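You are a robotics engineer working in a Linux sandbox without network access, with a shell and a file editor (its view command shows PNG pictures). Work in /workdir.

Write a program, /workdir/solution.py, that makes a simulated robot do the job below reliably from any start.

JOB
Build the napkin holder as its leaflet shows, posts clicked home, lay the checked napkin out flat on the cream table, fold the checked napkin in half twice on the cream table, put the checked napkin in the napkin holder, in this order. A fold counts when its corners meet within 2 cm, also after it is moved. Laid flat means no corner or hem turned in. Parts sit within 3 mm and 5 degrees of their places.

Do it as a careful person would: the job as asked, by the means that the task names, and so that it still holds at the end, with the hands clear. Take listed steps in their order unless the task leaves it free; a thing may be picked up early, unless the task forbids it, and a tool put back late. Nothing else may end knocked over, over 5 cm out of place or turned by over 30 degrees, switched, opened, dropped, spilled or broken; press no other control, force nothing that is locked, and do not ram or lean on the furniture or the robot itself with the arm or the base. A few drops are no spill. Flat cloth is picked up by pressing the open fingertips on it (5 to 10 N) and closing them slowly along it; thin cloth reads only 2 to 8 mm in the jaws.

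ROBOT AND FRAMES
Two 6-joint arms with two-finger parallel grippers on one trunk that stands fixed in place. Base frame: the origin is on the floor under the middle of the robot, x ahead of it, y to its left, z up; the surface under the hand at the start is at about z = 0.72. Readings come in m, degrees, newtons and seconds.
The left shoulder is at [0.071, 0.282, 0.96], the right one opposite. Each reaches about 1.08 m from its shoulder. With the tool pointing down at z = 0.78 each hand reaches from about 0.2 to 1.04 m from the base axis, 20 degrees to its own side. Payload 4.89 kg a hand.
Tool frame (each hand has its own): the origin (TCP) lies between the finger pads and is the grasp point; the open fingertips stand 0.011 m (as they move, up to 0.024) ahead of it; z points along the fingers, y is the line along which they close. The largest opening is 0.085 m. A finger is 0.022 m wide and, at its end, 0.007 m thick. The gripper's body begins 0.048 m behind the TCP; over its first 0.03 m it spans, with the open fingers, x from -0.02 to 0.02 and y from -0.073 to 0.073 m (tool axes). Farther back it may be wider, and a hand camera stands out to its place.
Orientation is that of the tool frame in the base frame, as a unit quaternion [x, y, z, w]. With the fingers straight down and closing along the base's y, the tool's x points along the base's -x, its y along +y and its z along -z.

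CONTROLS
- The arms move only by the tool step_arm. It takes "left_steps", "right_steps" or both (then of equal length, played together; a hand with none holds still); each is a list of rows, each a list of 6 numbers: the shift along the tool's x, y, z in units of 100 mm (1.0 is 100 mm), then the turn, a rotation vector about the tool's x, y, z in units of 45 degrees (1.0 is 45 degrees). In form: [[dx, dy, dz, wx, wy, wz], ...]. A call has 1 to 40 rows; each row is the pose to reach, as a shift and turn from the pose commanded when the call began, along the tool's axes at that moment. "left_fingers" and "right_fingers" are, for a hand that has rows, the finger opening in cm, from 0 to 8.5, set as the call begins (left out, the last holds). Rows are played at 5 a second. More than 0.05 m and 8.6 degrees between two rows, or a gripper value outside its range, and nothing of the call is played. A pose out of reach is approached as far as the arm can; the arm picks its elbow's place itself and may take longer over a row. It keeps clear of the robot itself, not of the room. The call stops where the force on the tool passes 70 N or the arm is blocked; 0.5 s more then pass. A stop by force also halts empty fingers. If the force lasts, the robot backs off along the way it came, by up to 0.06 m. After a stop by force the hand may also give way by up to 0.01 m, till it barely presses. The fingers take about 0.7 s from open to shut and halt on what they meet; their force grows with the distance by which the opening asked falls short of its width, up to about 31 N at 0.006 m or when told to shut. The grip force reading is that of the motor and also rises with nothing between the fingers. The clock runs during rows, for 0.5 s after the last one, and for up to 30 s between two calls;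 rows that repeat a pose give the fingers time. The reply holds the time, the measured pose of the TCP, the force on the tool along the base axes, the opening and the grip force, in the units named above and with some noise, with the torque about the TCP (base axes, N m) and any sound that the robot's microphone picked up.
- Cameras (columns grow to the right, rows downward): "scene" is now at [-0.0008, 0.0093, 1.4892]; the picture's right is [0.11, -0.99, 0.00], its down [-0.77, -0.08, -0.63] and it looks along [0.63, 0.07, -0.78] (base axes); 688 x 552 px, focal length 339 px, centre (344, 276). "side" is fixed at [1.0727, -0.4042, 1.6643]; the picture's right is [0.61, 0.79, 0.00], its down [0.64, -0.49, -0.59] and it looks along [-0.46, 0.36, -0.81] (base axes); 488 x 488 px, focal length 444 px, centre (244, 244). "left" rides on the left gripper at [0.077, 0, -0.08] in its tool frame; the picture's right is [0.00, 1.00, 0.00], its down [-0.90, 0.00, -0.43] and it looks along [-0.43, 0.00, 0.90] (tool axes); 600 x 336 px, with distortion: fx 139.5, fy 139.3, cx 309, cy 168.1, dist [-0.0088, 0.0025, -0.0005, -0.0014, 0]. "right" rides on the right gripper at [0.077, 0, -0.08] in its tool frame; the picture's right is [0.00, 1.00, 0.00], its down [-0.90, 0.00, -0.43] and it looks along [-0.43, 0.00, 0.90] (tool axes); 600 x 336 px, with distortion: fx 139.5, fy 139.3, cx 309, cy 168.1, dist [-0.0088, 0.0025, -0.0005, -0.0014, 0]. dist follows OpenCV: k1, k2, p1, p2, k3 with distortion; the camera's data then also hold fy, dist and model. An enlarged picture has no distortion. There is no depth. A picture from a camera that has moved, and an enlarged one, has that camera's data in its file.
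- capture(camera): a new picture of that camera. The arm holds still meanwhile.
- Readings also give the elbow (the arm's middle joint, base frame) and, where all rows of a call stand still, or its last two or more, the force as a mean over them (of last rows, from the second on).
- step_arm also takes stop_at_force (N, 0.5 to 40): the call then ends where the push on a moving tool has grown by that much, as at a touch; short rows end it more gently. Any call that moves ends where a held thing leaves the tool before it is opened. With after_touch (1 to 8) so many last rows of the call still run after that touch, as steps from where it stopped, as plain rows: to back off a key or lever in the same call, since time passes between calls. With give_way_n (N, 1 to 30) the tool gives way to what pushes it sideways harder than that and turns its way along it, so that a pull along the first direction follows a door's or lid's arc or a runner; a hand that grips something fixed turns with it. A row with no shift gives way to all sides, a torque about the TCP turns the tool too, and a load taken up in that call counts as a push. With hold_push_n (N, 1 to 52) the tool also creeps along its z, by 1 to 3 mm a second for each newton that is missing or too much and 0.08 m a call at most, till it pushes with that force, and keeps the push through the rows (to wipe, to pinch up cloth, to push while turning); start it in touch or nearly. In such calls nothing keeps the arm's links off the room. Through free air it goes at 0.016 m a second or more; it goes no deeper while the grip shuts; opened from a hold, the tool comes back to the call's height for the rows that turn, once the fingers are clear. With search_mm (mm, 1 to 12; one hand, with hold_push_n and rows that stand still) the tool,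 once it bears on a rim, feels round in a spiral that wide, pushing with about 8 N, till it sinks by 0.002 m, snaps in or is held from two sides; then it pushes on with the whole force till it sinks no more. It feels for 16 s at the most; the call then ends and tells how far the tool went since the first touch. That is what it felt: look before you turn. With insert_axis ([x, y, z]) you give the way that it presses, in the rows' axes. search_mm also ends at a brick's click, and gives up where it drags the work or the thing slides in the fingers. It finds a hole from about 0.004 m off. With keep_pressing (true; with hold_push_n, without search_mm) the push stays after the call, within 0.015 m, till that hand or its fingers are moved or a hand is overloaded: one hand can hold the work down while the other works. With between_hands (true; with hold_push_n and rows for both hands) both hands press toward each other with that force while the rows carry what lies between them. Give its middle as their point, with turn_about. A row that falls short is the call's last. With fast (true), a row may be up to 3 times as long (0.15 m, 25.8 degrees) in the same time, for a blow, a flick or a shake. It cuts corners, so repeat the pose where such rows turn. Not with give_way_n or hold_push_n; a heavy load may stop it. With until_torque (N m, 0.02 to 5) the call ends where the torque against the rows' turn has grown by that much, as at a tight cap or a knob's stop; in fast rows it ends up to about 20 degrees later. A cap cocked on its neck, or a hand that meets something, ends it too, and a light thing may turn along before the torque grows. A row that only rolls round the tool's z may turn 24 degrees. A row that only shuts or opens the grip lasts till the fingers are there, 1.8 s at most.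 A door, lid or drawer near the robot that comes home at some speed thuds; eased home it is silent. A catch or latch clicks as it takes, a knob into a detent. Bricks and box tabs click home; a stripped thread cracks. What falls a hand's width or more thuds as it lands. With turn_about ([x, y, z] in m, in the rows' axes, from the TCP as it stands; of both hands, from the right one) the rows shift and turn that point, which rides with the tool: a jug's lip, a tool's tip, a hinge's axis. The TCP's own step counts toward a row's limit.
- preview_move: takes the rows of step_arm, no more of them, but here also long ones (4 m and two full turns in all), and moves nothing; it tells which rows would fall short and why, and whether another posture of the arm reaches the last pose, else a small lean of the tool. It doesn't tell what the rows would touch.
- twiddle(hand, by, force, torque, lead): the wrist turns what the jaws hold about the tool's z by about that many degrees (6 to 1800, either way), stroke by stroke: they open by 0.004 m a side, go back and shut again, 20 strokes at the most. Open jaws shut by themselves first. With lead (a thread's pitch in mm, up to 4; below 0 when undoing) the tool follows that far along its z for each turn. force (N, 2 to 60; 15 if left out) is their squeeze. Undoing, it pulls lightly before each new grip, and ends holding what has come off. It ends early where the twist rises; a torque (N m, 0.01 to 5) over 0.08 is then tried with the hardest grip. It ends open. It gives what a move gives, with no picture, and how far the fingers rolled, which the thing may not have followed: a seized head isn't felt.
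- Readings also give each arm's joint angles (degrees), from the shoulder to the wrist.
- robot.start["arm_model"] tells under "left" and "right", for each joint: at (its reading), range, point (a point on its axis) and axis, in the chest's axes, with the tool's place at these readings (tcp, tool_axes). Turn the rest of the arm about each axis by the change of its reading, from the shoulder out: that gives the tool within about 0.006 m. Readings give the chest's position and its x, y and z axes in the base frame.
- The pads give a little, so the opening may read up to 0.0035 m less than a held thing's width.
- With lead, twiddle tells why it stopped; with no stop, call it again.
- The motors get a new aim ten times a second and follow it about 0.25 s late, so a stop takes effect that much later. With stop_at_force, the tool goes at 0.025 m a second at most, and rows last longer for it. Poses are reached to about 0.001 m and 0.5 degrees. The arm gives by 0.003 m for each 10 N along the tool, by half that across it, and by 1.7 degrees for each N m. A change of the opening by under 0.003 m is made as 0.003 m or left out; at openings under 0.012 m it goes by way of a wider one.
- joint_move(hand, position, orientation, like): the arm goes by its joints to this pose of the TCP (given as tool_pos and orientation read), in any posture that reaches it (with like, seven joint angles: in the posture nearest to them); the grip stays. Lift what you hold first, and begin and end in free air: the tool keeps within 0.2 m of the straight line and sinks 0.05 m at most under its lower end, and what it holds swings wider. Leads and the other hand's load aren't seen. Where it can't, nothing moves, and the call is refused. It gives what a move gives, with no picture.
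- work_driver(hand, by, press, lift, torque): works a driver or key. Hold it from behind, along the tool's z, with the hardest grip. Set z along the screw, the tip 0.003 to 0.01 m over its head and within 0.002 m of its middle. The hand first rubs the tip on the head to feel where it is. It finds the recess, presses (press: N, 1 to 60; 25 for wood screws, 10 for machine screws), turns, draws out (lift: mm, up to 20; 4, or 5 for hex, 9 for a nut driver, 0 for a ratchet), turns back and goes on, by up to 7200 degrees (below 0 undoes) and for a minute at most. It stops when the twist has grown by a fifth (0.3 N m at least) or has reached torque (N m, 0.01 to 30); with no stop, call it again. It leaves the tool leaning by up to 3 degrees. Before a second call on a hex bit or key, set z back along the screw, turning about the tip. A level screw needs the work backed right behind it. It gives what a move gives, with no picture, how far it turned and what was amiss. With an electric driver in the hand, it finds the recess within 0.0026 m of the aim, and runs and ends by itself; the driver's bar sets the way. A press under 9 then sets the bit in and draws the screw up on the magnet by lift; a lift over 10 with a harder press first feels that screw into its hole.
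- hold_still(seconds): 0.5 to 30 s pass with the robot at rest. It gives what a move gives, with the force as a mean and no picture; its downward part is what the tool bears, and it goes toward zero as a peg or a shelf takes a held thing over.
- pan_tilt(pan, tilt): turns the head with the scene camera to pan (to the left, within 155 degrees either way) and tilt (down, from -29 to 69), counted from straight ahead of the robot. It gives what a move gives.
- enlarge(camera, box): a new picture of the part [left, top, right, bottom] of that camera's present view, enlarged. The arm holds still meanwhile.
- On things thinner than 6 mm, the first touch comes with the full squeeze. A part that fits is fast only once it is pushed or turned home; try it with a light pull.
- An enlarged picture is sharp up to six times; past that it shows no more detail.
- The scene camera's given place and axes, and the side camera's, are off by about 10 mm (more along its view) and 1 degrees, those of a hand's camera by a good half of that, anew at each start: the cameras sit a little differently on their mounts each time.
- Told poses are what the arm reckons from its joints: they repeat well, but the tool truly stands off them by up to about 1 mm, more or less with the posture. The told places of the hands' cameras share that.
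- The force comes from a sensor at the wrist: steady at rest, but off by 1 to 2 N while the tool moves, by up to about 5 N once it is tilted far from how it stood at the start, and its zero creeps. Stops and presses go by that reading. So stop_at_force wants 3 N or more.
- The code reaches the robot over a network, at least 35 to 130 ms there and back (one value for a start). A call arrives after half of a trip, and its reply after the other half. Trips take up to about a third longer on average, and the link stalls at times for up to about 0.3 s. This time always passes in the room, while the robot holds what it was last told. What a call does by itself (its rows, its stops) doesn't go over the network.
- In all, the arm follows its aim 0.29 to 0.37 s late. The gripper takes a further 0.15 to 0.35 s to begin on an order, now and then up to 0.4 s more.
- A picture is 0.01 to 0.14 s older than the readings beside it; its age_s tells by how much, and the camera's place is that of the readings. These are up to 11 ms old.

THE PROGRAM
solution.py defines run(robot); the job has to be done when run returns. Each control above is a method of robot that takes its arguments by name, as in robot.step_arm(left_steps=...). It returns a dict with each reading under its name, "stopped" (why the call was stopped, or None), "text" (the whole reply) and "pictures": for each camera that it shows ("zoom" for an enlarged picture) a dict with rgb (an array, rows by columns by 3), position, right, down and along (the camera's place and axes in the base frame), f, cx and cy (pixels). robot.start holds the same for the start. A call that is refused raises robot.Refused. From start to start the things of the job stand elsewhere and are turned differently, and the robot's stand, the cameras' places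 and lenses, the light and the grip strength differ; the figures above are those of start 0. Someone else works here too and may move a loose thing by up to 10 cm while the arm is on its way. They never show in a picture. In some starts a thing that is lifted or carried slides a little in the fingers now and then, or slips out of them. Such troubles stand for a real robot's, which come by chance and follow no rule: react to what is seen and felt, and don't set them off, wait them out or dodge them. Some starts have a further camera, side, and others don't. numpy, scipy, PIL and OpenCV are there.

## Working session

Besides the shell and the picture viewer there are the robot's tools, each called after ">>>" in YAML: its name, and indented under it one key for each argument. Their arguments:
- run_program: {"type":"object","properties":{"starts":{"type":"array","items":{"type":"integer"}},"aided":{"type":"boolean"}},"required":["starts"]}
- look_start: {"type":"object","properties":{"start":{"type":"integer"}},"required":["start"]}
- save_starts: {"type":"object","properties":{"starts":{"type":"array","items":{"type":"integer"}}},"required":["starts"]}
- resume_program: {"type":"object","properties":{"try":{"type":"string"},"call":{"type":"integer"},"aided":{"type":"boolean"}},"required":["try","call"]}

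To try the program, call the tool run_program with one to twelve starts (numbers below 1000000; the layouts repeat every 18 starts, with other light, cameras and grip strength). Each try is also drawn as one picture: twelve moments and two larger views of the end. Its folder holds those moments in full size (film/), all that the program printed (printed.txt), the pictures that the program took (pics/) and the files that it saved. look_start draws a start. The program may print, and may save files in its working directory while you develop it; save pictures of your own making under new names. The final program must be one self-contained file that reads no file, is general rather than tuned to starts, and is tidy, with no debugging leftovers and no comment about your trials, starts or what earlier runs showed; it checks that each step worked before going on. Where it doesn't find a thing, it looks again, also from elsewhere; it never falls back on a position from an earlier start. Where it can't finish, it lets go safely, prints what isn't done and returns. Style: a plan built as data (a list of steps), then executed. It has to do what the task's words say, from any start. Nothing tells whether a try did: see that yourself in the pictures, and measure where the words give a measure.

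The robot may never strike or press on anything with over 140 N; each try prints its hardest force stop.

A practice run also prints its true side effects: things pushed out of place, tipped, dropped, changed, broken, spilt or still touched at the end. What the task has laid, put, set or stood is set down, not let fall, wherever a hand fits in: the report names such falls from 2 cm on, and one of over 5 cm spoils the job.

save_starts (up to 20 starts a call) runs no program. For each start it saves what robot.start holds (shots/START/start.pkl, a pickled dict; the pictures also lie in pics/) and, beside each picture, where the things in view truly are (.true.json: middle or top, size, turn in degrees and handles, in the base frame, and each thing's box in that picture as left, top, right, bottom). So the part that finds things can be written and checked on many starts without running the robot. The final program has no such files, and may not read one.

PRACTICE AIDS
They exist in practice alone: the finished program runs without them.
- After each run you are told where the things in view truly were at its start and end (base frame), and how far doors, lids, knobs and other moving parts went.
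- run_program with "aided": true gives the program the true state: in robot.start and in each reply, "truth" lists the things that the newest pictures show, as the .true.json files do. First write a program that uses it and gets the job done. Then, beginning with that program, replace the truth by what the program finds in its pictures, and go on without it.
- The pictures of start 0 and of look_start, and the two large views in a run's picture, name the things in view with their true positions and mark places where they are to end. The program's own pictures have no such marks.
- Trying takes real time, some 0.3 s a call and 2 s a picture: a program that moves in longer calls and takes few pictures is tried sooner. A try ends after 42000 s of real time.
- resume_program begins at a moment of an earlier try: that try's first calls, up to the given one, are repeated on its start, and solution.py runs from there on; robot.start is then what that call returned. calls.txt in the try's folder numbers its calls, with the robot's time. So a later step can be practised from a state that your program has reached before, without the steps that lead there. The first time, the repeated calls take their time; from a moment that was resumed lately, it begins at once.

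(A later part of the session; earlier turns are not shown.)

```bash
cd /workdir; cat src/outline.py src/room.py
```

```text
# ---------------------------------------------------------------- the napkin's outline

SIDE, CHECK, BLUR = 0.331, 0.083, 0.0035
Tip = collections.namedtuple("Tip", "place out angle")


class Outline:
    """The napkin as it lies, seen from above: `mask` and `stripes` are maps on the plan."""

    def __init__(self, plan, mask, stripes):
        contours, _ = cv2.findContours(mask.astype(np.uint8), cv2.RETR_EXTERNAL, cv2.CHAIN_APPROX_NONE)
        rim = ndimage.gaussian_filter1d(plan.places(max(contours, key=len)[:, 0, ::-1]), 1.0, axis=0, mode="wrap")
        along = np.cumsum(np.linalg.norm(rim - np.roll(rim, 1, 0), axis=1))
        self.rim = np.column_stack([np.interp(np.arange(along[0], along[-1], 0.002), along, v) for v in rim.T])
        self.plan, self.mask, self.stripes = plan, mask, stripes & mask
        self.middle = plan.places(np.argwhere(mask).mean(0))
        self.share = mask.sum() * plan.cell ** 2 / SIDE ** 2
        self.depths = (ndimage.distance_transform_edt(mask) - ndimage.distance_transform_edt(~mask)) * plan.cell

    def depth(self, points):
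        """How far the points lie inside the outline."""
        return ndimage.map_coordinates(self.depths, self.plan.cells(np.atleast_2d(points)).T, order=1, mode="nearest")

    def edge(self, point, way):
        """Where the cloth ends on the way from the point."""
        ray = point + np.outer(np.arange(0, SIDE, 0.001), unit(way))
        return ray[np.argmax(self.depth(ray) < 0)] - unit(way) * BLUR

    def tip(self, way):
        """The outline's farthest point that way, the way in which it points and its angle."""
        place, cloth = self.rim[np.argmax(self.rim @ way)], self.plan.places(np.argwhere(self.mask))
        near = cloth[np.linalg.norm(cloth - place, axis=1) < 0.06]
        out = unit(place - near.mean(0))
        return Tip(place - out * BLUR, out, len(near) * self.plan.cell ** 2 / (np.pi * 0.06 ** 2) * 360)

    def top_corner(self, tip):
        """The top layer's corner: that tip, unless two stripes that cross one check from it show it to lie farther in."""
        places = Plan(tip.place, 0.07, 0.002, tip.place[2]).grid().reshape(-1, 3)
        places = places[(np.linalg.norm(places - tip.place, axis=1) < 0.07) & (self.depth(places) > -0.018)]
        stripes, run, fits = ndimage.gaussian_filter(self.stripes.astype(float), 1.5), np.arange(0.012, 0.145, 0.004), []
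        for angle, skew in itertools.product(range(-27, 28, 3), (-4, -2, 0, 2, 4)):
            a, b = (direction(heading(-tip.out) + angle + side * (45 + skew)) for side in (1, -1))
            lines = places[:, None, None] + np.array([CHECK * a + np.outer(run, b), CHECK * b + np.outer(run, a)])
            found = ndimage.map_coordinates(stripes, np.moveaxis(self.plan.cells(lines), -1, 0), order=1).mean(2)
            scores = np.sqrt(found.prod(1)) - 2.5 * np.linalg.norm(places - tip.place, axis=1)
            fits.append((scores.max(), Tip(places[scores.argmax()] + unit(a + b) * BLUR, -unit(a + b), 90 + 2 * skew)))
        score, corner = max(fits, key=lambda fit: fit[0])
        return corner if score > 0.3 and norm(corner.place - tip.place) > 0.02 and self.depth(corner.place)[0] > 0.01 else tip

    def band(self, angle):
        """The middle of the napkin along that heading if its hems ran across it, and how well the stripes agree."""
        normal = direction(angle)
        rim = (self.rim - self.middle) @ normal
        stripes = (self.plan.places(np.argwhere(self.stripes)) - self.middle) @ normal
        spare = (SIDE - np.ptp(rim)) / 2
        middles = (rim.max() + rim.min()) / 2 + np.linspace(-1, 1, 41) * max(spare, 0)

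        def near(values, line):
            return np.exp(-((values - middles[:, None] - line) / 0.005) ** 2).sum(1)

        scores = sum(near(stripes, k * CHECK) for k in (-1, 0, 1)) + sum(near(rim, k * SIDE / 2) for k in (-1, 1))
        return scores.max() * ramp(spare, -0.02, -0.003), angle, middles[scores.argmax()]

    def corners(self):
        """Where the four corners would be, in turn, if nothing were turned in."""
        first = max(self.band(angle) for angle in np.arange(0, 180, 1.5))
        first = max(self.band(first[1] + angle) for angle in np.arange(-1, 1.1, 0.5))
        second = max(self.band(first[1] + 90 + angle) for angle in np.arange(-8, 8.1, 0.5))
        normals = np.array([direction(first[1]), direction(second[1]), UP])
        return np.array([self.middle + np.linalg.solve(normals, (first[2] + a * SIDE / 2, second[2] + b * SIDE / 2, 0))
                         for a, b in ((1, 1), (-1, 1), (-1, -1), (1, -1))])

    def gaps(self):
        """Points along the hems' proper places, corners first, as (distance from the cloth, point, way out)."""
        centre, found = self.corners.mean(0), []
        for share, (corner, following) in itertools.product(np.arange(8) / 8, zip(self.corners, np.roll(self.corners, -1, 0))):
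            point = corner + share * (following - corner)
            out = unit((corner + following) / 2 - centre) if share else unit(corner - centre)
            nearest = self.rim[np.linalg.norm(self.rim - point, axis=1).argmin()]
            found.append((-self.depth(point)[0], point, unit(out * 0.008 + point - nearest)))
        return found

    def bluntness(self):
        """How far each corner falls short of the place where the two hems beside it would meet."""
        steps, meetings = np.arange(0.055, 0.16, 0.01), []
        for k, corner in enumerate(self.corners):
            lines = [(UP, 0)]
            for along in (unit(self.corners[k - 1] - corner), unit(self.corners[k - 3] - corner)):
                out = np.cross(UP, along) * np.sign(np.cross(UP, along) @ (corner - self.middle))
                slope, offset = np.polyfit(steps, [(self.edge(corner + along * step - out * 0.06, out) - corner) @ out for step in steps], 1)
                lines.append((out - along * slope, offset))
            meetings.append(corner + np.linalg.solve(*zip(*lines)))
        return -self.depth(meetings)

    def tips(self):
        return [self.tip(unit(corner - self.corners.mean(0))) for corner in self.corners]

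    def flat(self):
        """Does the whole square show, with no corner or hem turned in?"""
        if self.share < 0.945 or max(gap for gap, _, _ in self.gaps()) > 0.02:
            return False
        tips = [tip.place for tip in self.tips()]
        return self.bluntness().max() < 0.007 and min(norm(tips[k] - tips[k - 1]) for k in range(4)) > SIDE - 0.025

    def box(self):
        """The middle of the smallest rectangle around the outline and its two sides as vectors, the longer first."""
        corners = self.plan.places(cv2.boxPoints(cv2.minAreaRect(self.plan.cells(self.rim).astype(np.float32))))
        return corners.mean(0), *sorted((corners[1] - corners[0], corners[2] - corners[1]), key=norm, reverse=True)

    def measures(self, length, width, over):
        """Is it a rectangle of that size, larger by `over` at most?"""
        _, long, short = self.box()
        return (all(-0.025 < excess < over for excess in (norm(long) - length, norm(short) - width))
                and self.share * SIDE ** 2 > 0.85 * norm(long) * norm(short))


def blueness(view, points):
    """How much bluer than the table the points look; NaN where they are out of the picture or behind the fingers."""
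    red, _, blue = untinted(view)
    rays = (points - view.place) @ view.fingers[0][1][:3, :3]
    return np.where(-rays[..., 0] < 0.65 * rays[..., 2], view.sample(view.project(points), blue - red), np.nan)


def trace(view, middle, allowed):
    """The outline of the napkin about the middle and at its height, or None, and whether all of it shows. `allowed` tells
    at which points it may lie."""
    plan = Plan(middle, 0.45, 0.002, middle[2] + 0.003)
    places = plan.grid()
    blue, red = blueness(view, places), np.nan_to_num(plan.draw(view, view.logs[..., 0]))
    shown, pale = np.isfinite(blue), red > np.percentile(view.logs[..., 0], 90) - 0.65
    # The stripes are hardly bluer than the plate, but far paler.
    blue = np.where(shown & allowed(places) & (pale | (blue > 0.42)), blue, 0)
    core = ndimage.binary_opening(blue > 0.42, iterations=2)
    labels, count = ndimage.label(ndimage.binary_dilation(core, iterations=5))
    if not count:
        return None, False
    near = labels == 1 + ndimage.sum(core, labels, range(1, count + 1)).argmax()
    mask = ndimage.binary_fill_holes(ndimage.binary_closing(near & (blue > 0.15), iterations=2))
    mask = ndimage.binary_opening(mask)
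    if mask.sum() * plan.cell ** 2 < 0.004:
        return None, False
    stripes = cv2.morphologyEx(red, cv2.MORPH_TOPHAT, np.ones((7, 7))) > 0.25
    return Outline(plan, mask, stripes), bool(ndimage.binary_erosion(shown, iterations=3)[mask].all())


# ---------------------------------------------------------------- a place for the napkin

def bare_cells(view, plan):
    """Where the view shows smooth table or the napkin."""
    maps = colour_maps(view)
    grain = np.hypot(*np.gradient(cv2.GaussianBlur(view.logs[..., 1], (0, 0), 0.8)))
    napkin = ndimage.binary_opening(plan.draw(view, maps["napkin"]) > 0.5, iterations=2)
    smooth = plan.draw(view, maps["table"] * ramp(grain, 0.05, 0.025)) > 0.5
    return ndimage.binary_opening(smooth | ndimage.binary_dilation(napkin, iterations=10), np.ones((13, 13)))


def survey(bench):
    """Find how far the things behind the holder reach; tells how far the holder can slide to the right."""
    holder = bench.holder[:3, 3]
    plan = Plan(holder, 0.9, 0.005)
    places = plan.grid()
    free = on_holder(bench, places, 0.035)
    for y in (-0.35, 0, 0.4):
        view = look_down(bench, at_height(holder + LEFT * y, TABLE), 0.5)
        free |= bare_cells(view, plan)
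        dbg(view, 'map')
    taken = ~ndimage.binary_closing(free, iterations=3) & (inside(bench.table, places) > 0.04)
    taken = places[ndimage.binary_opening(taken, np.ones((5, 5)))] - holder
    behind = taken[(taken[:, 0] > 0.12) & (taken[:, 0] < 0.26) & (np.abs(taken[:, 1]) < 0.45)] + holder
    if len(behind):
        bench.back, bench.back_end = max(bench.back, behind[:, 0].min()), behind[:, 1].max() + 0.02
    beside = taken[(np.abs(taken[:, 0]) < 0.1) & (taken[:, 1] < 0)]
    return min(0.45, -beside[:, 1].max(initial=-1) - SLAB.half[0] - 0.02)


def leeway(points, blocks):
    """How far the points on the table stay from the blocks."""
    return room_around(np.c_[points[:, :2], np.full(len(points), TABLE + 0.01), np.zeros(len(points))], blocks)


def clearance(bench, points, blocks):
    """How far the points on the table stay from its edge and from the blocks."""
    return min(inside(bench.table, points).min(), leeway(points, blocks))


def rim_of(middle, along, length, width):
    """Points round a rectangle whose length lies along that way."""
    spots = np.array([(a, b) for a in (-0.5, 0, 0.5) for b in (-0.5, 0, 0.5)])
    return middle + spots @ (along * length, np.cross(UP, along) * width)


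def strain(bench, spot):
    """How awkward it is for the arms to work on a napkin that is spread out about the spot."""
    total = 0.0
    for hand, side in SIDES.items():
        near, far = (norm(at_height(spot + vec(x, side * SIDE / 2, 0) - bench.rig.arms[hand].root, 0))
                     for x in (-SIDE / 2, SIDE / 2))
        total += (max(0, far - 0.8) / 0.1) ** 2 + (max(0, 0.45 - near) / 0.07) ** 2
    return total + (max(0, 0.57 - spot[0]) / 0.06) ** 2 + (max(0, abs(spot[1]) - 0.05) / 0.12) ** 2


def choose_spot(bench):
    """Choose a free spot for the napkin that both hands reach, and a berth for the holder to the right of it."""
    bench.heap = None
    check_holder(bench)
    run, holder, blocks = survey(bench), bench.holder[:3, 3], bench.fixtures()[1:]

    def cost(spot):
        shift = max(0, holder[1] - spot[1] + 0.43)
        spare = clearance(bench, rim_of(spot, AHEAD, SIDE, SIDE + 0.08), blocks)
        if spare < 0.01 or shift > run + 0.07:
            return np.inf
        return strain(bench, spot) + shift + 20 * max(0, shift - run) + 40 * max(0, 0.035 - spare)

    bench.spot = min(Plan(holder, 0.6, 0.015).grid().reshape(-1, 3), key=cost)
    if cost(bench.spot) == np.inf:
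        raise Trouble("there is no room on the table for the napkin")
    shift = np.clip(holder[1] - bench.spot[1] + 0.43, 0, run)
    bench.berth = holder - LEFT * shift - AHEAD * min(0.03, shift / 4)
    note('room', bench.spot, 'run', run, 'shift', shift, 'back', bench.back, bench.back_end, 'holder', holder)


def clear_spot(bench):
    shift = at_height(np.minimum(bench.berth - bench.holder[:3, 3], 0), 0)
    if shift[1] < -0.025:
        bench.seen = None
        pull_holder(bench, RIGHT_SLAT, shift)
```

```bash
cd /workdir
sed -n 250,290p src/flat.py; ls runs | tail -15; python3 - <<'E'
import re,collections
for s in (108,109,112,114,116):
    L=open(f'/workdir/runs/064_start{s}/log.txt').read().split('\n')
    pt=pr=0; acc=collections.defaultdict(lambda:[0,0,0]); step=''
    for l in L:
        m=re.match(r'\s+>> STEP (.*) \d+$',l)
        if m: step=m.group(1)
        m=re.match(r'#(\d+) t=([\d.]+) real=(\d+) (\w+)',l)
        if m:
            t,r=float(m.group(2)),int(m.group(3))
            if 'lay the' in step:
                k=m.group(4)+('/push' if 'hold_push' in l else '')
                a=acc[k]; a[0]+=1; a[1]+=t-pt; a[2]+=r-pr
            pt,pr=t,r
    print(s,pt,pr,{k:(v[0],round(v[1]),v[2]) for k,v in acc.items()})
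E
```

```text
        start = shifted(tool, inward * wider / 2 + tool[:3, 2] * (tip_reach(hold.bite) - tip_reach(bite)))
        if wider:
            glide(bench, [raised({hand: start}, 0.07)], 0.12, fingers=bite)
        caught = pinch(bench, {hand: start}, {hand: hold._replace(drag=hold.drag * bite / hold.bite)},
                       LIGHT if hold.single and not wider else PUSH)
        if caught and not (hold.single and bench.rig.opening(hand) > TWO_LAYERS):
            return True
        iron_out(bench, [hand], napkin.middle)
        if caught:
            break
    return False


def take_up(bench, napkin, plan):
    shape, holds = plan.grasp.shape, plan.grasp.holds
    hover(bench, plan.tools, holds)
    for hand in sorted(holds, key=lambda hand: not holds[hand].single):
        if not catch(bench, napkin, hand, plan.tools[hand], holds[hand]):
            bench.missed.append((shape, holds[hand].point))
            if bench.pinches:
                iron_out(bench, bench.pinches, napkin.middle)
            raise Trouble("the fingers did not catch the cloth as they should")
    bench.missed, bench.hems, bench.turns = [], [], 0
    bench.rounds.append(shape)
    bench.flipped = shape is SQUARE and (held_line(plan.tools)[0] - napkin.middle) @ plan.grasp.front < 0
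    bench.nearly *= not bench.flipped
    return present(bench, plan.tools)


def spread_out(bench, napkin, plan):
    """One round: pinch the napkin up, let it hang, taut if from two hands, and draw it onto the table."""
    shape, landing = plan.grasp.shape, plan.landing
    dbg_round(plan)
    tools, spread = take_up(bench, napkin, plan), 0.0
    carry(bench, list(course(bench, plan, tools)[0]), 0.2)
    if len(tools) == 2:
        slack = max(0.01, shape.span / 2 - norm(held_line(tools)[1]))
        most = next((most for most in (slack, slack / 2) if feasible(
            bench, plan, present(bench, tools), course(bench, plan, tools, most)[1], bench.blocks())), 0.01)
        spread = draw_taut(bench, most + 0.008) - 0.008
        dbg_hang(bench)
063_start97
063_start98
063_start99
064_start108
064_start109
064_start110
064_start111
064_start112
064_start113
064_start114
064_start115
064_start116
064_start117
064_start118
064_start119
108 1758.6 4180 {'step_arm': (139, 338, 940), 'enlarge': (15, 0, 17), 'step_arm/push': (42, 101, 646), 'capture': (1, 0, 2)}
109 1850.1 5134 {'step_arm': (141, 347, 1105), 'enlarge': (24, 0, 19), 'step_arm/push': (44, 114, 769), 'capture': (1, 0, 1)}
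112 1667.8 4644 {'step_arm': (216, 528, 1615), 'enlarge': (31, 0, 32), 'step_arm/push': (64, 153, 968), 'capture': (1, 0, 2)}
114 1468.3 4356 {'step_arm': (196, 494, 1646), 'enlarge': (30, 0, 24), 'step_arm/push': (64, 159, 940), 'capture': (1, 0, 1)}
116 1196.5 3407 {'step_arm': (183, 449, 1443), 'enlarge': (28, 0, 30), 'step_arm/push': (60, 152, 969), 'capture': (1, 0, 2)}
```

```bash
cd /workdir; cat rs.py; python3 rs.py 064 v | cut -c1-170 | head -150
```

```text
"""round statistics: rs.py RUN [v]"""
import sys,re,glob,collections,numpy as np
def rounds(d):
    out=[]; cur=None; last=None; stage=''
    for l in open(d+'/log.txt'):
        if l.startswith('#'): real=int(re.search(r'real=(\d+)',l)[1]); continue
        l=l[6:].strip()
        if l.startswith('STEP'): stage=l; cur=None
        m=re.match(r'plan (cone|tri|sq) (\S+) (\S+) (flip)? ?(scrape)? ?(\w+) push (\d+) spin (\S+) way (\S+) run (\S+)',l)
        if m: cur=dict(shape=m[1],flip=bool(m[4]),scrape=bool(m[5]),holds=m[6],push=int(m[7]),spin=int(m[8]),way=int(m[9]),run=float(m[10]),before=last,after=[],trouble=None,real=real,dir=d); out.append(cur)
        m=re.match(r'cloth (\d+) #(\d+) a=(\S+) box=(\S+)( gap=(\S+))?',l)
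        if m:
            last=dict(n=int(m[1]),call=int(m[2]),a=float(m[3]),gap=float(m[6]) if m[6] else None,line=l)
            if cur: cur['after'].append(last)
        if l.startswith('pinch') and cur: cur['pinch']=[x[0] for x in eval(l[6:])]
        if l.startswith('span') and cur: cur['span']=[float(x) for x in l.split()[1:]]
        if l.startswith('TROUBLE') and cur and not cur['after']: cur['trouble']=l[8:]
    return out
if __name__=='__main__':
    A=[]
    for d in sorted(glob.glob(f'runs/{sys.argv[1]}_*')):
        R=rounds(d); A+=R
        if len(sys.argv)>2: print(d[-2:],' '.join((r['shape'][0] if r['shape']!='sq' else ('F' if r['flip'] else '')+r['holds']+('' if r['scrape'] else '~'))+('!' if r['trouble'] else '')+(f":{100*r['after'][0]['a']:.0f}"+(f">{100*r['after'][-1]['a']:.0f}/{1000*(r['after'][-1]['gap'] or 0):.0f}" if len(r['after'])>1 else '') if r['after'] and not r['trouble'] else '') for r in R))
    G=collections.defaultdict(list)
    for r in A:
        if r['shape']=='sq' and r['before']:
            b=r['before']['a']; G[('tri' if b<.62 else '<.8' if b<.8 else '<.93' if b<.93 else 'good','flip' if r['flip'] else '',''.join(sorted(r['holds'])),'scr' if r['scrape'] else '')].append(r)
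    for k,v in sorted(G.items()):
        ok=[r for r in v if not r['trouble'] and r['after']]
        print(k,len(v),'fail',len(v)-len(ok),'after',sorted(round(100*r['after'][0]['a']) for r in ok),'bestgap',sorted(round(1000*min(a['gap'] or 1 for a in r['after'])) for r in ok))
08 c:35 t:45>44/0 bd! bb:93>96/19
09 c:29 t:42>42/0 bd:81>82/48 dd:89>90/51 dd:98>99/9
10 c:44 t:46>46/0 db:91>92/32 dd:92>92/29 dd:92>93/35 dd:98>99/26 dd
11 c:44 t:50>47/0 db:89>95/15 dd:96>98/12
12 c:32 c:44 t:48>47/0 db:45 db:44 c:42 t:49>48/0 bd:93>100/8
13 c:40 t:50>48/0 db:100>101/7 dd! dd! dd! dd:44 c
14 c:33 t:46 db! bb:48 c:30 t:42 bd! bb! bd! bb:85 dd:95>99/7
15 c:39 t:51 bd~:96>98/11 c
16 c:43 t:45>44/0 bd:78 dd:96>101/5 dd:49 c:34 c:27 c! c!
17 c:42 t:49 db~:90 dd~! c:40 c:39 c! c! t:56 db~:94>99/5 dd~! dd~!
18 c:28 c:45 t:49>48/0 db:84>80/82 dd:88>88/39 dd:88>89/33 dd:91>92/21 dd:91>89/44 dd
19 c:52 t:47>46/0 db! bb:90>100/10
('<.8', '', 'dd', 'scr') 1 fail 0 after [96] bestgap [5]
('<.93', '', 'dd', '') 1 fail 1 after [] bestgap []
('<.93', '', 'dd', 'scr') 11 fail 1 after [88, 88, 89, 91, 91, 92, 92, 95, 98, 98] bestgap [7, 9, 21, 22, 25, 27, 27, 30, 33, 42]
('good', '', 'dd', 'scr') 2 fail 1 after [96] bestgap [12]
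('tri', '', 'bb', 'scr') 5 fail 1 after [48, 85, 90, 93] bestgap [10, 13, 59, 1000]
('tri', '', 'bd', '') 3 fail 0 after [90, 94, 96] bestgap [5, 11, 31]
('tri', '', 'bd', 'scr') 14 fail 5 after [44, 45, 78, 81, 84, 89, 91, 93, 100] bestgap [7, 8, 15, 26, 46, 64, 70, 1000, 1000]
('tri', '', 'dd', '') 2 fail 2 after [] bestgap []
('tri', '', 'dd', 'scr') 5 fail 3 after [44, 49] bestgap [1000, 1000]
```

```bash
cd /workdir; cat tmp/ft.py; python3 tmp/ft.py 'in half \d' 062 063 064 | cut -c1-230
```

```text
"one line per fold / stow attempt"
import sys,re,glob
for run in sys.argv[2:]:
  for d in sorted(glob.glob(f'runs/{run}_*')):
    on=False; last=''; cur=None
    def short(l):
        m=re.search(r'box=(\S+).* top=(\S+).* d=(\[.*\]) z=(\[.*\])',l)
        if not m: return re.search(r'box=(\S+)',l)[1]
        dd=[v for v in eval(m[3]) if v<150]
        return f"{m[1].replace('0.','')} {dd if len(dd)<6 else max(dd)} z{max(eval(m[4]))}"
    for l in open(d+'/log.txt'):
        if l.startswith('#'): continue
        l=l[6:].strip()
        if l.startswith('STEP'):
            if cur and cur['p']: print(d[5:].replace('_start',' '),cur['b'],cur['v'],cur['p'],cur['e'],'-> X')
            on=re.search(sys.argv[1],l); cur=dict(b=last,v='',p='',e='',h='') if on else None
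        if l.startswith('cloth'):
            last=short(l)
            if cur and cur['p']: print(d[5:].replace('_start',' '),cur['b'],cur['v'],cur['p'],cur['e'],cur['h'],'->',last); cur=None
            elif cur: cur['b']=last
        if cur:
            if l.startswith('variant'): cur['v']+=' '.join(l.split()[2:])+' '
            if l.startswith('pinch'): cur['p']=' '.join(f'{1000*a:.1f}/{b:.0f}' for a,b in eval(l[6:]))
            if l.startswith('even'): cur['e']=str([[None if x is None else round(x) for x in r] for r in eval(l[5:l.index(']]')+2])]).replace(' ','')
            if l.startswith('hang o'): cur['h']='hz'+str([c[2] for c in eval(l[l.index('[['):l.index(']]')+2])]).replace(' ','')
062 89 341x333 [] z16  2.3/24 2.0/32  hz[39,52,49,45] -> 340x167 [18, 11] z18
062 92 341x337 [] z7  2.1/27 2.1/34  hz[47,46,42,43] -> 339x169 [6, 9] z12
062 93 337x336 [] z19  2.0/19 2.0/20  hz[40,42,38,46] -> 341x169 [8, 29] z24
063 100 334x333 [] z4 0.08  2.0/24 2.0/31 [[2,7],[3,4]] hz[53,44,69,60] -> 337x168 [19, 9] z5
063 101 338x334 [] z6 0.08  2.5/31 2.8/25 [[-5,3],[-11,3]] hz[57,53,58,57] -> 342x156 [11, 13] z7
063 101 337x336 [] z4 0.08  2.8/26 2.5/41 [[-7,3],[-6,3]] hz[73,46,57,62] -> 343x158 [16, 15] z7
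063 102 336x334 [] z7 0.06  2.3/26 4.1/31 [[0,5],[0,12]] hz[49,42,44,45] -> 339x160 [1, 9] z5
063 105 339x338 [] z5 0.06  2.0/44 2.0/34 [[0,6],[-1,6]] hz[41,43,42,39] -> 340x171 [5, 6] z6
063 107 335x333 [] z12 0.08  1.9/26 1.9/23 [[10,3],[0,3]] hz[51,62,56,46] -> 339x172 [13, 14] z8
063 96 343x331 [] z5 0.08  2.4/20 2.9/26 [[1,8],[0,8]] hz[67,40,61,54] -> 339x159 [16, 17] z5
063 96 335x333 [] z13 0.06  2.4/32 1.9/32 [[9,-1],[6,0]] hz[52,51,43,47] -> 338x167 [9, 8] z9
063 97 346x334 [] z9 0.08  2.1/19 2.9/26 [[16,10],[4,8]] hz[53,59,45,39] -> 344x168 [10, 14] z9
063 98 334x333 [] z20 0.06  2.1/35 2.3/32 [[-7,11],[4,-1]] hz[45,50,45,40] -> 338x167 [26, 15] z9
063 99 338x335 [] z8 0.06  8.1/22 2.3/19 [[8,8],[2,4]] hz[31,40,40,34] -> 336x168 [4, 8] z8
063 99 337x334 [] z4 0.06  2.0/17 2.0/31 [[0,5],[1,4]] hz[48,48,41,41] -> 336x168 [8, 16] z16
064 108 339x332 [] z10  1.9/31 1.9/30 [[9,2],[8,1]] hz[32,36,41,49] -> 340x165 [8, 15] z12
064 109 336x332 [] z7  2.2/32 1.9/32 [[7,2],[8,2]] hz[46,46,44,41] -> 341x166 [4, 9] z8
064 111 337x329 [] z5  10.0/28 1.9/28 [[12,11],[2,7]] -> X
064 111 333x333 [] z5  1.9/28 1.9/28 [[0,8],[2,6]] hz[35,36,41,36] -> 339x168 [8, 9] z2
064 112 337x334 [] z8  2.1/36 2.1/36 [[0,9],[12,9]] hz[53,45,42,36] -> 340x168 [7, 5] z3
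064 113 339x337 [] z5  2.0/33 0.0/27 [[0,7],[16,17]] -> X
064 113 338x336 [] z4  2.0/33 2.0/32 [[1,8],[2,8]] hz[38,45,49,35] -> 343x166 [10, 2] z1
064 114 342x331 [] z14  2.0/43 1.6/42 [[0,9],[1,7]] hz[46,43,42,44] -> 342x164 [8, 8] z2
064 115 336x332 [] z15  2.0/41 8.8/34 [[3,7],[15,12]] -> X
064 115 333x332 [] z15  1.6/36 1.6/40 [[7,3],[8,1]] hz[38,42,4,34] -> 348x182 [20, 40] z17
064 116 339x336 [] z4  1.9/42 1.9/42 [[10,-2],[6,2]] hz[41,43,45,39] -> 338x166 [2, 6] z8
064 117 335x334 [] z10  2.1/23 2.1/22 [[16,15],[16,6]] hz[4,31,44,33] -> 340x176 [20, 32] z6
064 119 336x336 [] z10  2.0/26 2.0/26 [[9,0],[5,10]] hz[29,34,33,43] -> 338x164 [4, 20] z14
```

```bash
cd /workdir; python3 tmp/ft.py 'half again' 062 063 064 | cut -c1-250; python3 tmp/ft.py 'put the' 062 063 064 | cut -c1-250
```

```text
062 89 339x168 [18, 11] z18 14  2.9/29 2.9/16  hz[26,43,49,43] -> 180x173 31 z22
062 92 335x175 [5, 8] z12 14  2.8/11 5.5/7  hz[34,39,41,14] -> 193x173 57 z14
062 93 341x168 [8, 29] z24 14  2.7/30 2.7/27  hz[27,40,46,52] -> 185x183 42 z6
063 100 337x168 [19, 9] z5  9.5/29 2.7/31 [[8,6],[-1,4]] hz[1,26,53,41] -> 198x191 77 z1
063 101 342x156 [11, 13] z7  9.2/40 7.6/37 [[6,8],[9,12]] hz[1,1,54,44] -> 219x196 114 z4
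063 101 343x158 [16, 15] z7  3.1/34 3.1/40 [[6,10],[4,-2]] hz[58,63,57,17] -> 199x192 80 z11
063 102 339x160 [1, 9] z5  9.6/30 2.9/34 [[5,6],[2,-4]] hz[23,38,56,42] -> 197x171 56 z6
063 105 340x171 [5, 6] z6  2.7/19 3.2/44 [[2,10],[3,0]] hz[53,51,45,60] -> 176x175 25 z5
063 107 339x172 [13, 14] z8  9.2/28 3.0/31 [[8,7],[7,4]] hz[39,17,25,54] -> 200x189 70 z8
063 96 339x159 [16, 17] z5  9.1/32 3.1/32 [[8,8],[0,6]] hz[31,53,61,50] -> 184x160 27 z4
063 96 338x167 [9, 8] z9  3.1/32 2.9/31 [[8,4],[None,3]] hz[28,45,62,57] -> 189x174 49 z7
063 97 344x168 [10, 14] z9  2.9/35 2.9/33 [[12,2],[1,2]] hz[40,43,60,43] -> 173x167 40 z3
063 98 338x167 [26, 15] z9  6.7/4 10.1/35 [[8,5],[10,7]] hz[1,25,55,45] -> 215x208 109 z1
063 99 336x168 [4, 8] z8  10.0/31 2.3/29 [[6,11],[4,-1]] hz[17,19,59,42] -> 192x180 66 z5
063 99 336x168 [8, 16] z16  2.3/31 58.4/6 [[13,2],[-6,-2]] -> X
064 108 340x165 [8, 15] z12  2.9/30 2.4/30 [[9,1],[14,10]] hz[34,18,37,46] -> 184x184 50 z15
064 109 341x166 [4, 9] z8  3.0/32 3.0/32 [[6,8],[2,8]] hz[41,37,39,41] -> 170x168 12 z10
064 111 339x168 [8, 9] z2  5.6/28 3.0/28 [[4,16],[6,9]] -> X
064 111 321x172 [5, 5] z1  4.1/28 2.2/28 [[None,None],[5,6]] -> X
064 112 340x168 [7, 5] z3  2.9/35 2.9/36 [[8,15],[10,1]] hz[23,35,30,25] -> 173x170 12 z5
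064 113 343x166 [10, 2] z1  3.5/33 2.0/33 [[10,1],[8,2]] -> X
064 114 342x164 [8, 8] z2  2.3/43 2.3/43 [[None,15],[7,14]] hz[29,27,25,36] -> 173x170 16 z4
064 115 348x182 [20, 40] z17  2.0/40 2.0/41 [[13,-7],[16,8]] -> X
064 115 320x183 [21, 40] z18  2.7/41 2.4/41 [[-11,-17],[7,1]] hz[45,7,70,58] -> 204x188 70 z20
064 116 338x166 [2, 6] z8  2.4/42 1.9/41 [[3,8],[10,15]] -> X
064 117 340x176 [20, 32] z6  2.8/23 8.5/20 [[8,9],[10,4]] -> X
064 119 340x166 [4, 20] z15  9.9/25 3.1/26 [[5,None],[-1,8]] -> X
064 119 331x174 [4, 20] z14  2.7/26 3.7/25 [[-6,None],[0,7]] hz[30,34,37,50] -> 183x178 39 z5
062 89 184x174 33 z20  2.0/22  hz[0,17,36,1] -> 178x177 61 z58
062 92 192x175 57 z14  3.2/11  hz[41,30,43,13] -> 180x167 44 z26
062 93 187x182 45 z6  3.1/7  hz[2,1,7,20] -> 173x163 34 z33
063 102 197x171 56 z6  2.9/15  hz[15,13,64,35] -> 191x179 66 z18
063 105 176x175 25 z5  2.4/43  hz[38,33,24,11] -> 178x168 23 z19
063 96 184x160 27 z4  2.9/32  hz[3,30,41,16] -> 183x154 40 z16
063 97 173x167 40 z3  2.9/17  hz[15,12,14,15] -> 170x168 50 z20
063 99 192x180 66 z5  2.3/30  hz[1,1,13,22] -> 178x169 57 z18
064 108 184x184 50 z15  2.9/20 8.0/22  -> X
064 108 178x178 42 z18  4.5/28 4.0/20  -> X
064 108 179x176 45 z19  9.1/30 3.2/31  -> X
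064 108 184x176 45 z20  9.1/29 2.9/24  -> X
064 108 186x176 48 z20  5.6/25 2.9/22  -> X
064 108 186x176 48 z20  10.4/28 2.9/22  -> X
064 108 187x171 51 z21  3.2/22 3.2/20  hz[52,36,60,9] -> 188x180 54 z30
064 109 173x170 12 z10  8.5/11 5.6/27  -> X
064 109 167x164 13 z10  3.3/32 6.3/18  -> X
064 109 168x161 13 z10  3.3/31 7.0/12  -> X
064 109 170x160 12 z9  3.3/24 5.9/26  -> X
064 109 168x160 12 z9  3.7/24 7.0/13  -> X
064 109 173x162 12 z9  3.3/32 7.8/8  -> X
064 109 168x162 11 z9  3.3/26 3.0/32  hz[1,5,29,41] -> 187x174 40 z21
064 112 174x170 12 z5  3.1/36 8.8/35  -> X
064 112 169x168 11 z5  8.3/28 2.9/36  -> X
064 112 171x168 15 z6  2.3/35 9.1/36  -> X
064 112 172x167 16 z6  2.3/26 2.1/36  -> X
064 112 173x168 17 z6  2.9/26 2.1/33  -> X
064 112 175x168 23 z5  2.3/36 3.9/29  hz[16,46,0,23] -> 183x182 47 z16
064 114 172x170 16 z4  5.9/27 3.2/38  -> X
064 114 172x167 24 z5  2.9/28 6.8/16  -> X
064 114 168x168 34 z6  2.3/43 4.3/35  hz[16,31,30,47] -> 175x174 27 z19
064 115 204x188 70 z20  3.2/33 2.7/40  -> X
064 119 182x179 39 z5  3.7/26 6.8/23  -> X
064 119 183x173 39 z5  9.9/25 4.1/21  -> X
064 119 184x172 39 z5  11.2/26 4.8/25  -> X
064 119 185x170 38 z5  3.7/26 6.1/4  -> X
064 119 188x168 38 z5  5.4/3 4.4/24  -> X
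064 119 189x169 39 z4  3.7/18 2.7/16  hz[11,27,37,11] -> 194x174 51 z18
```

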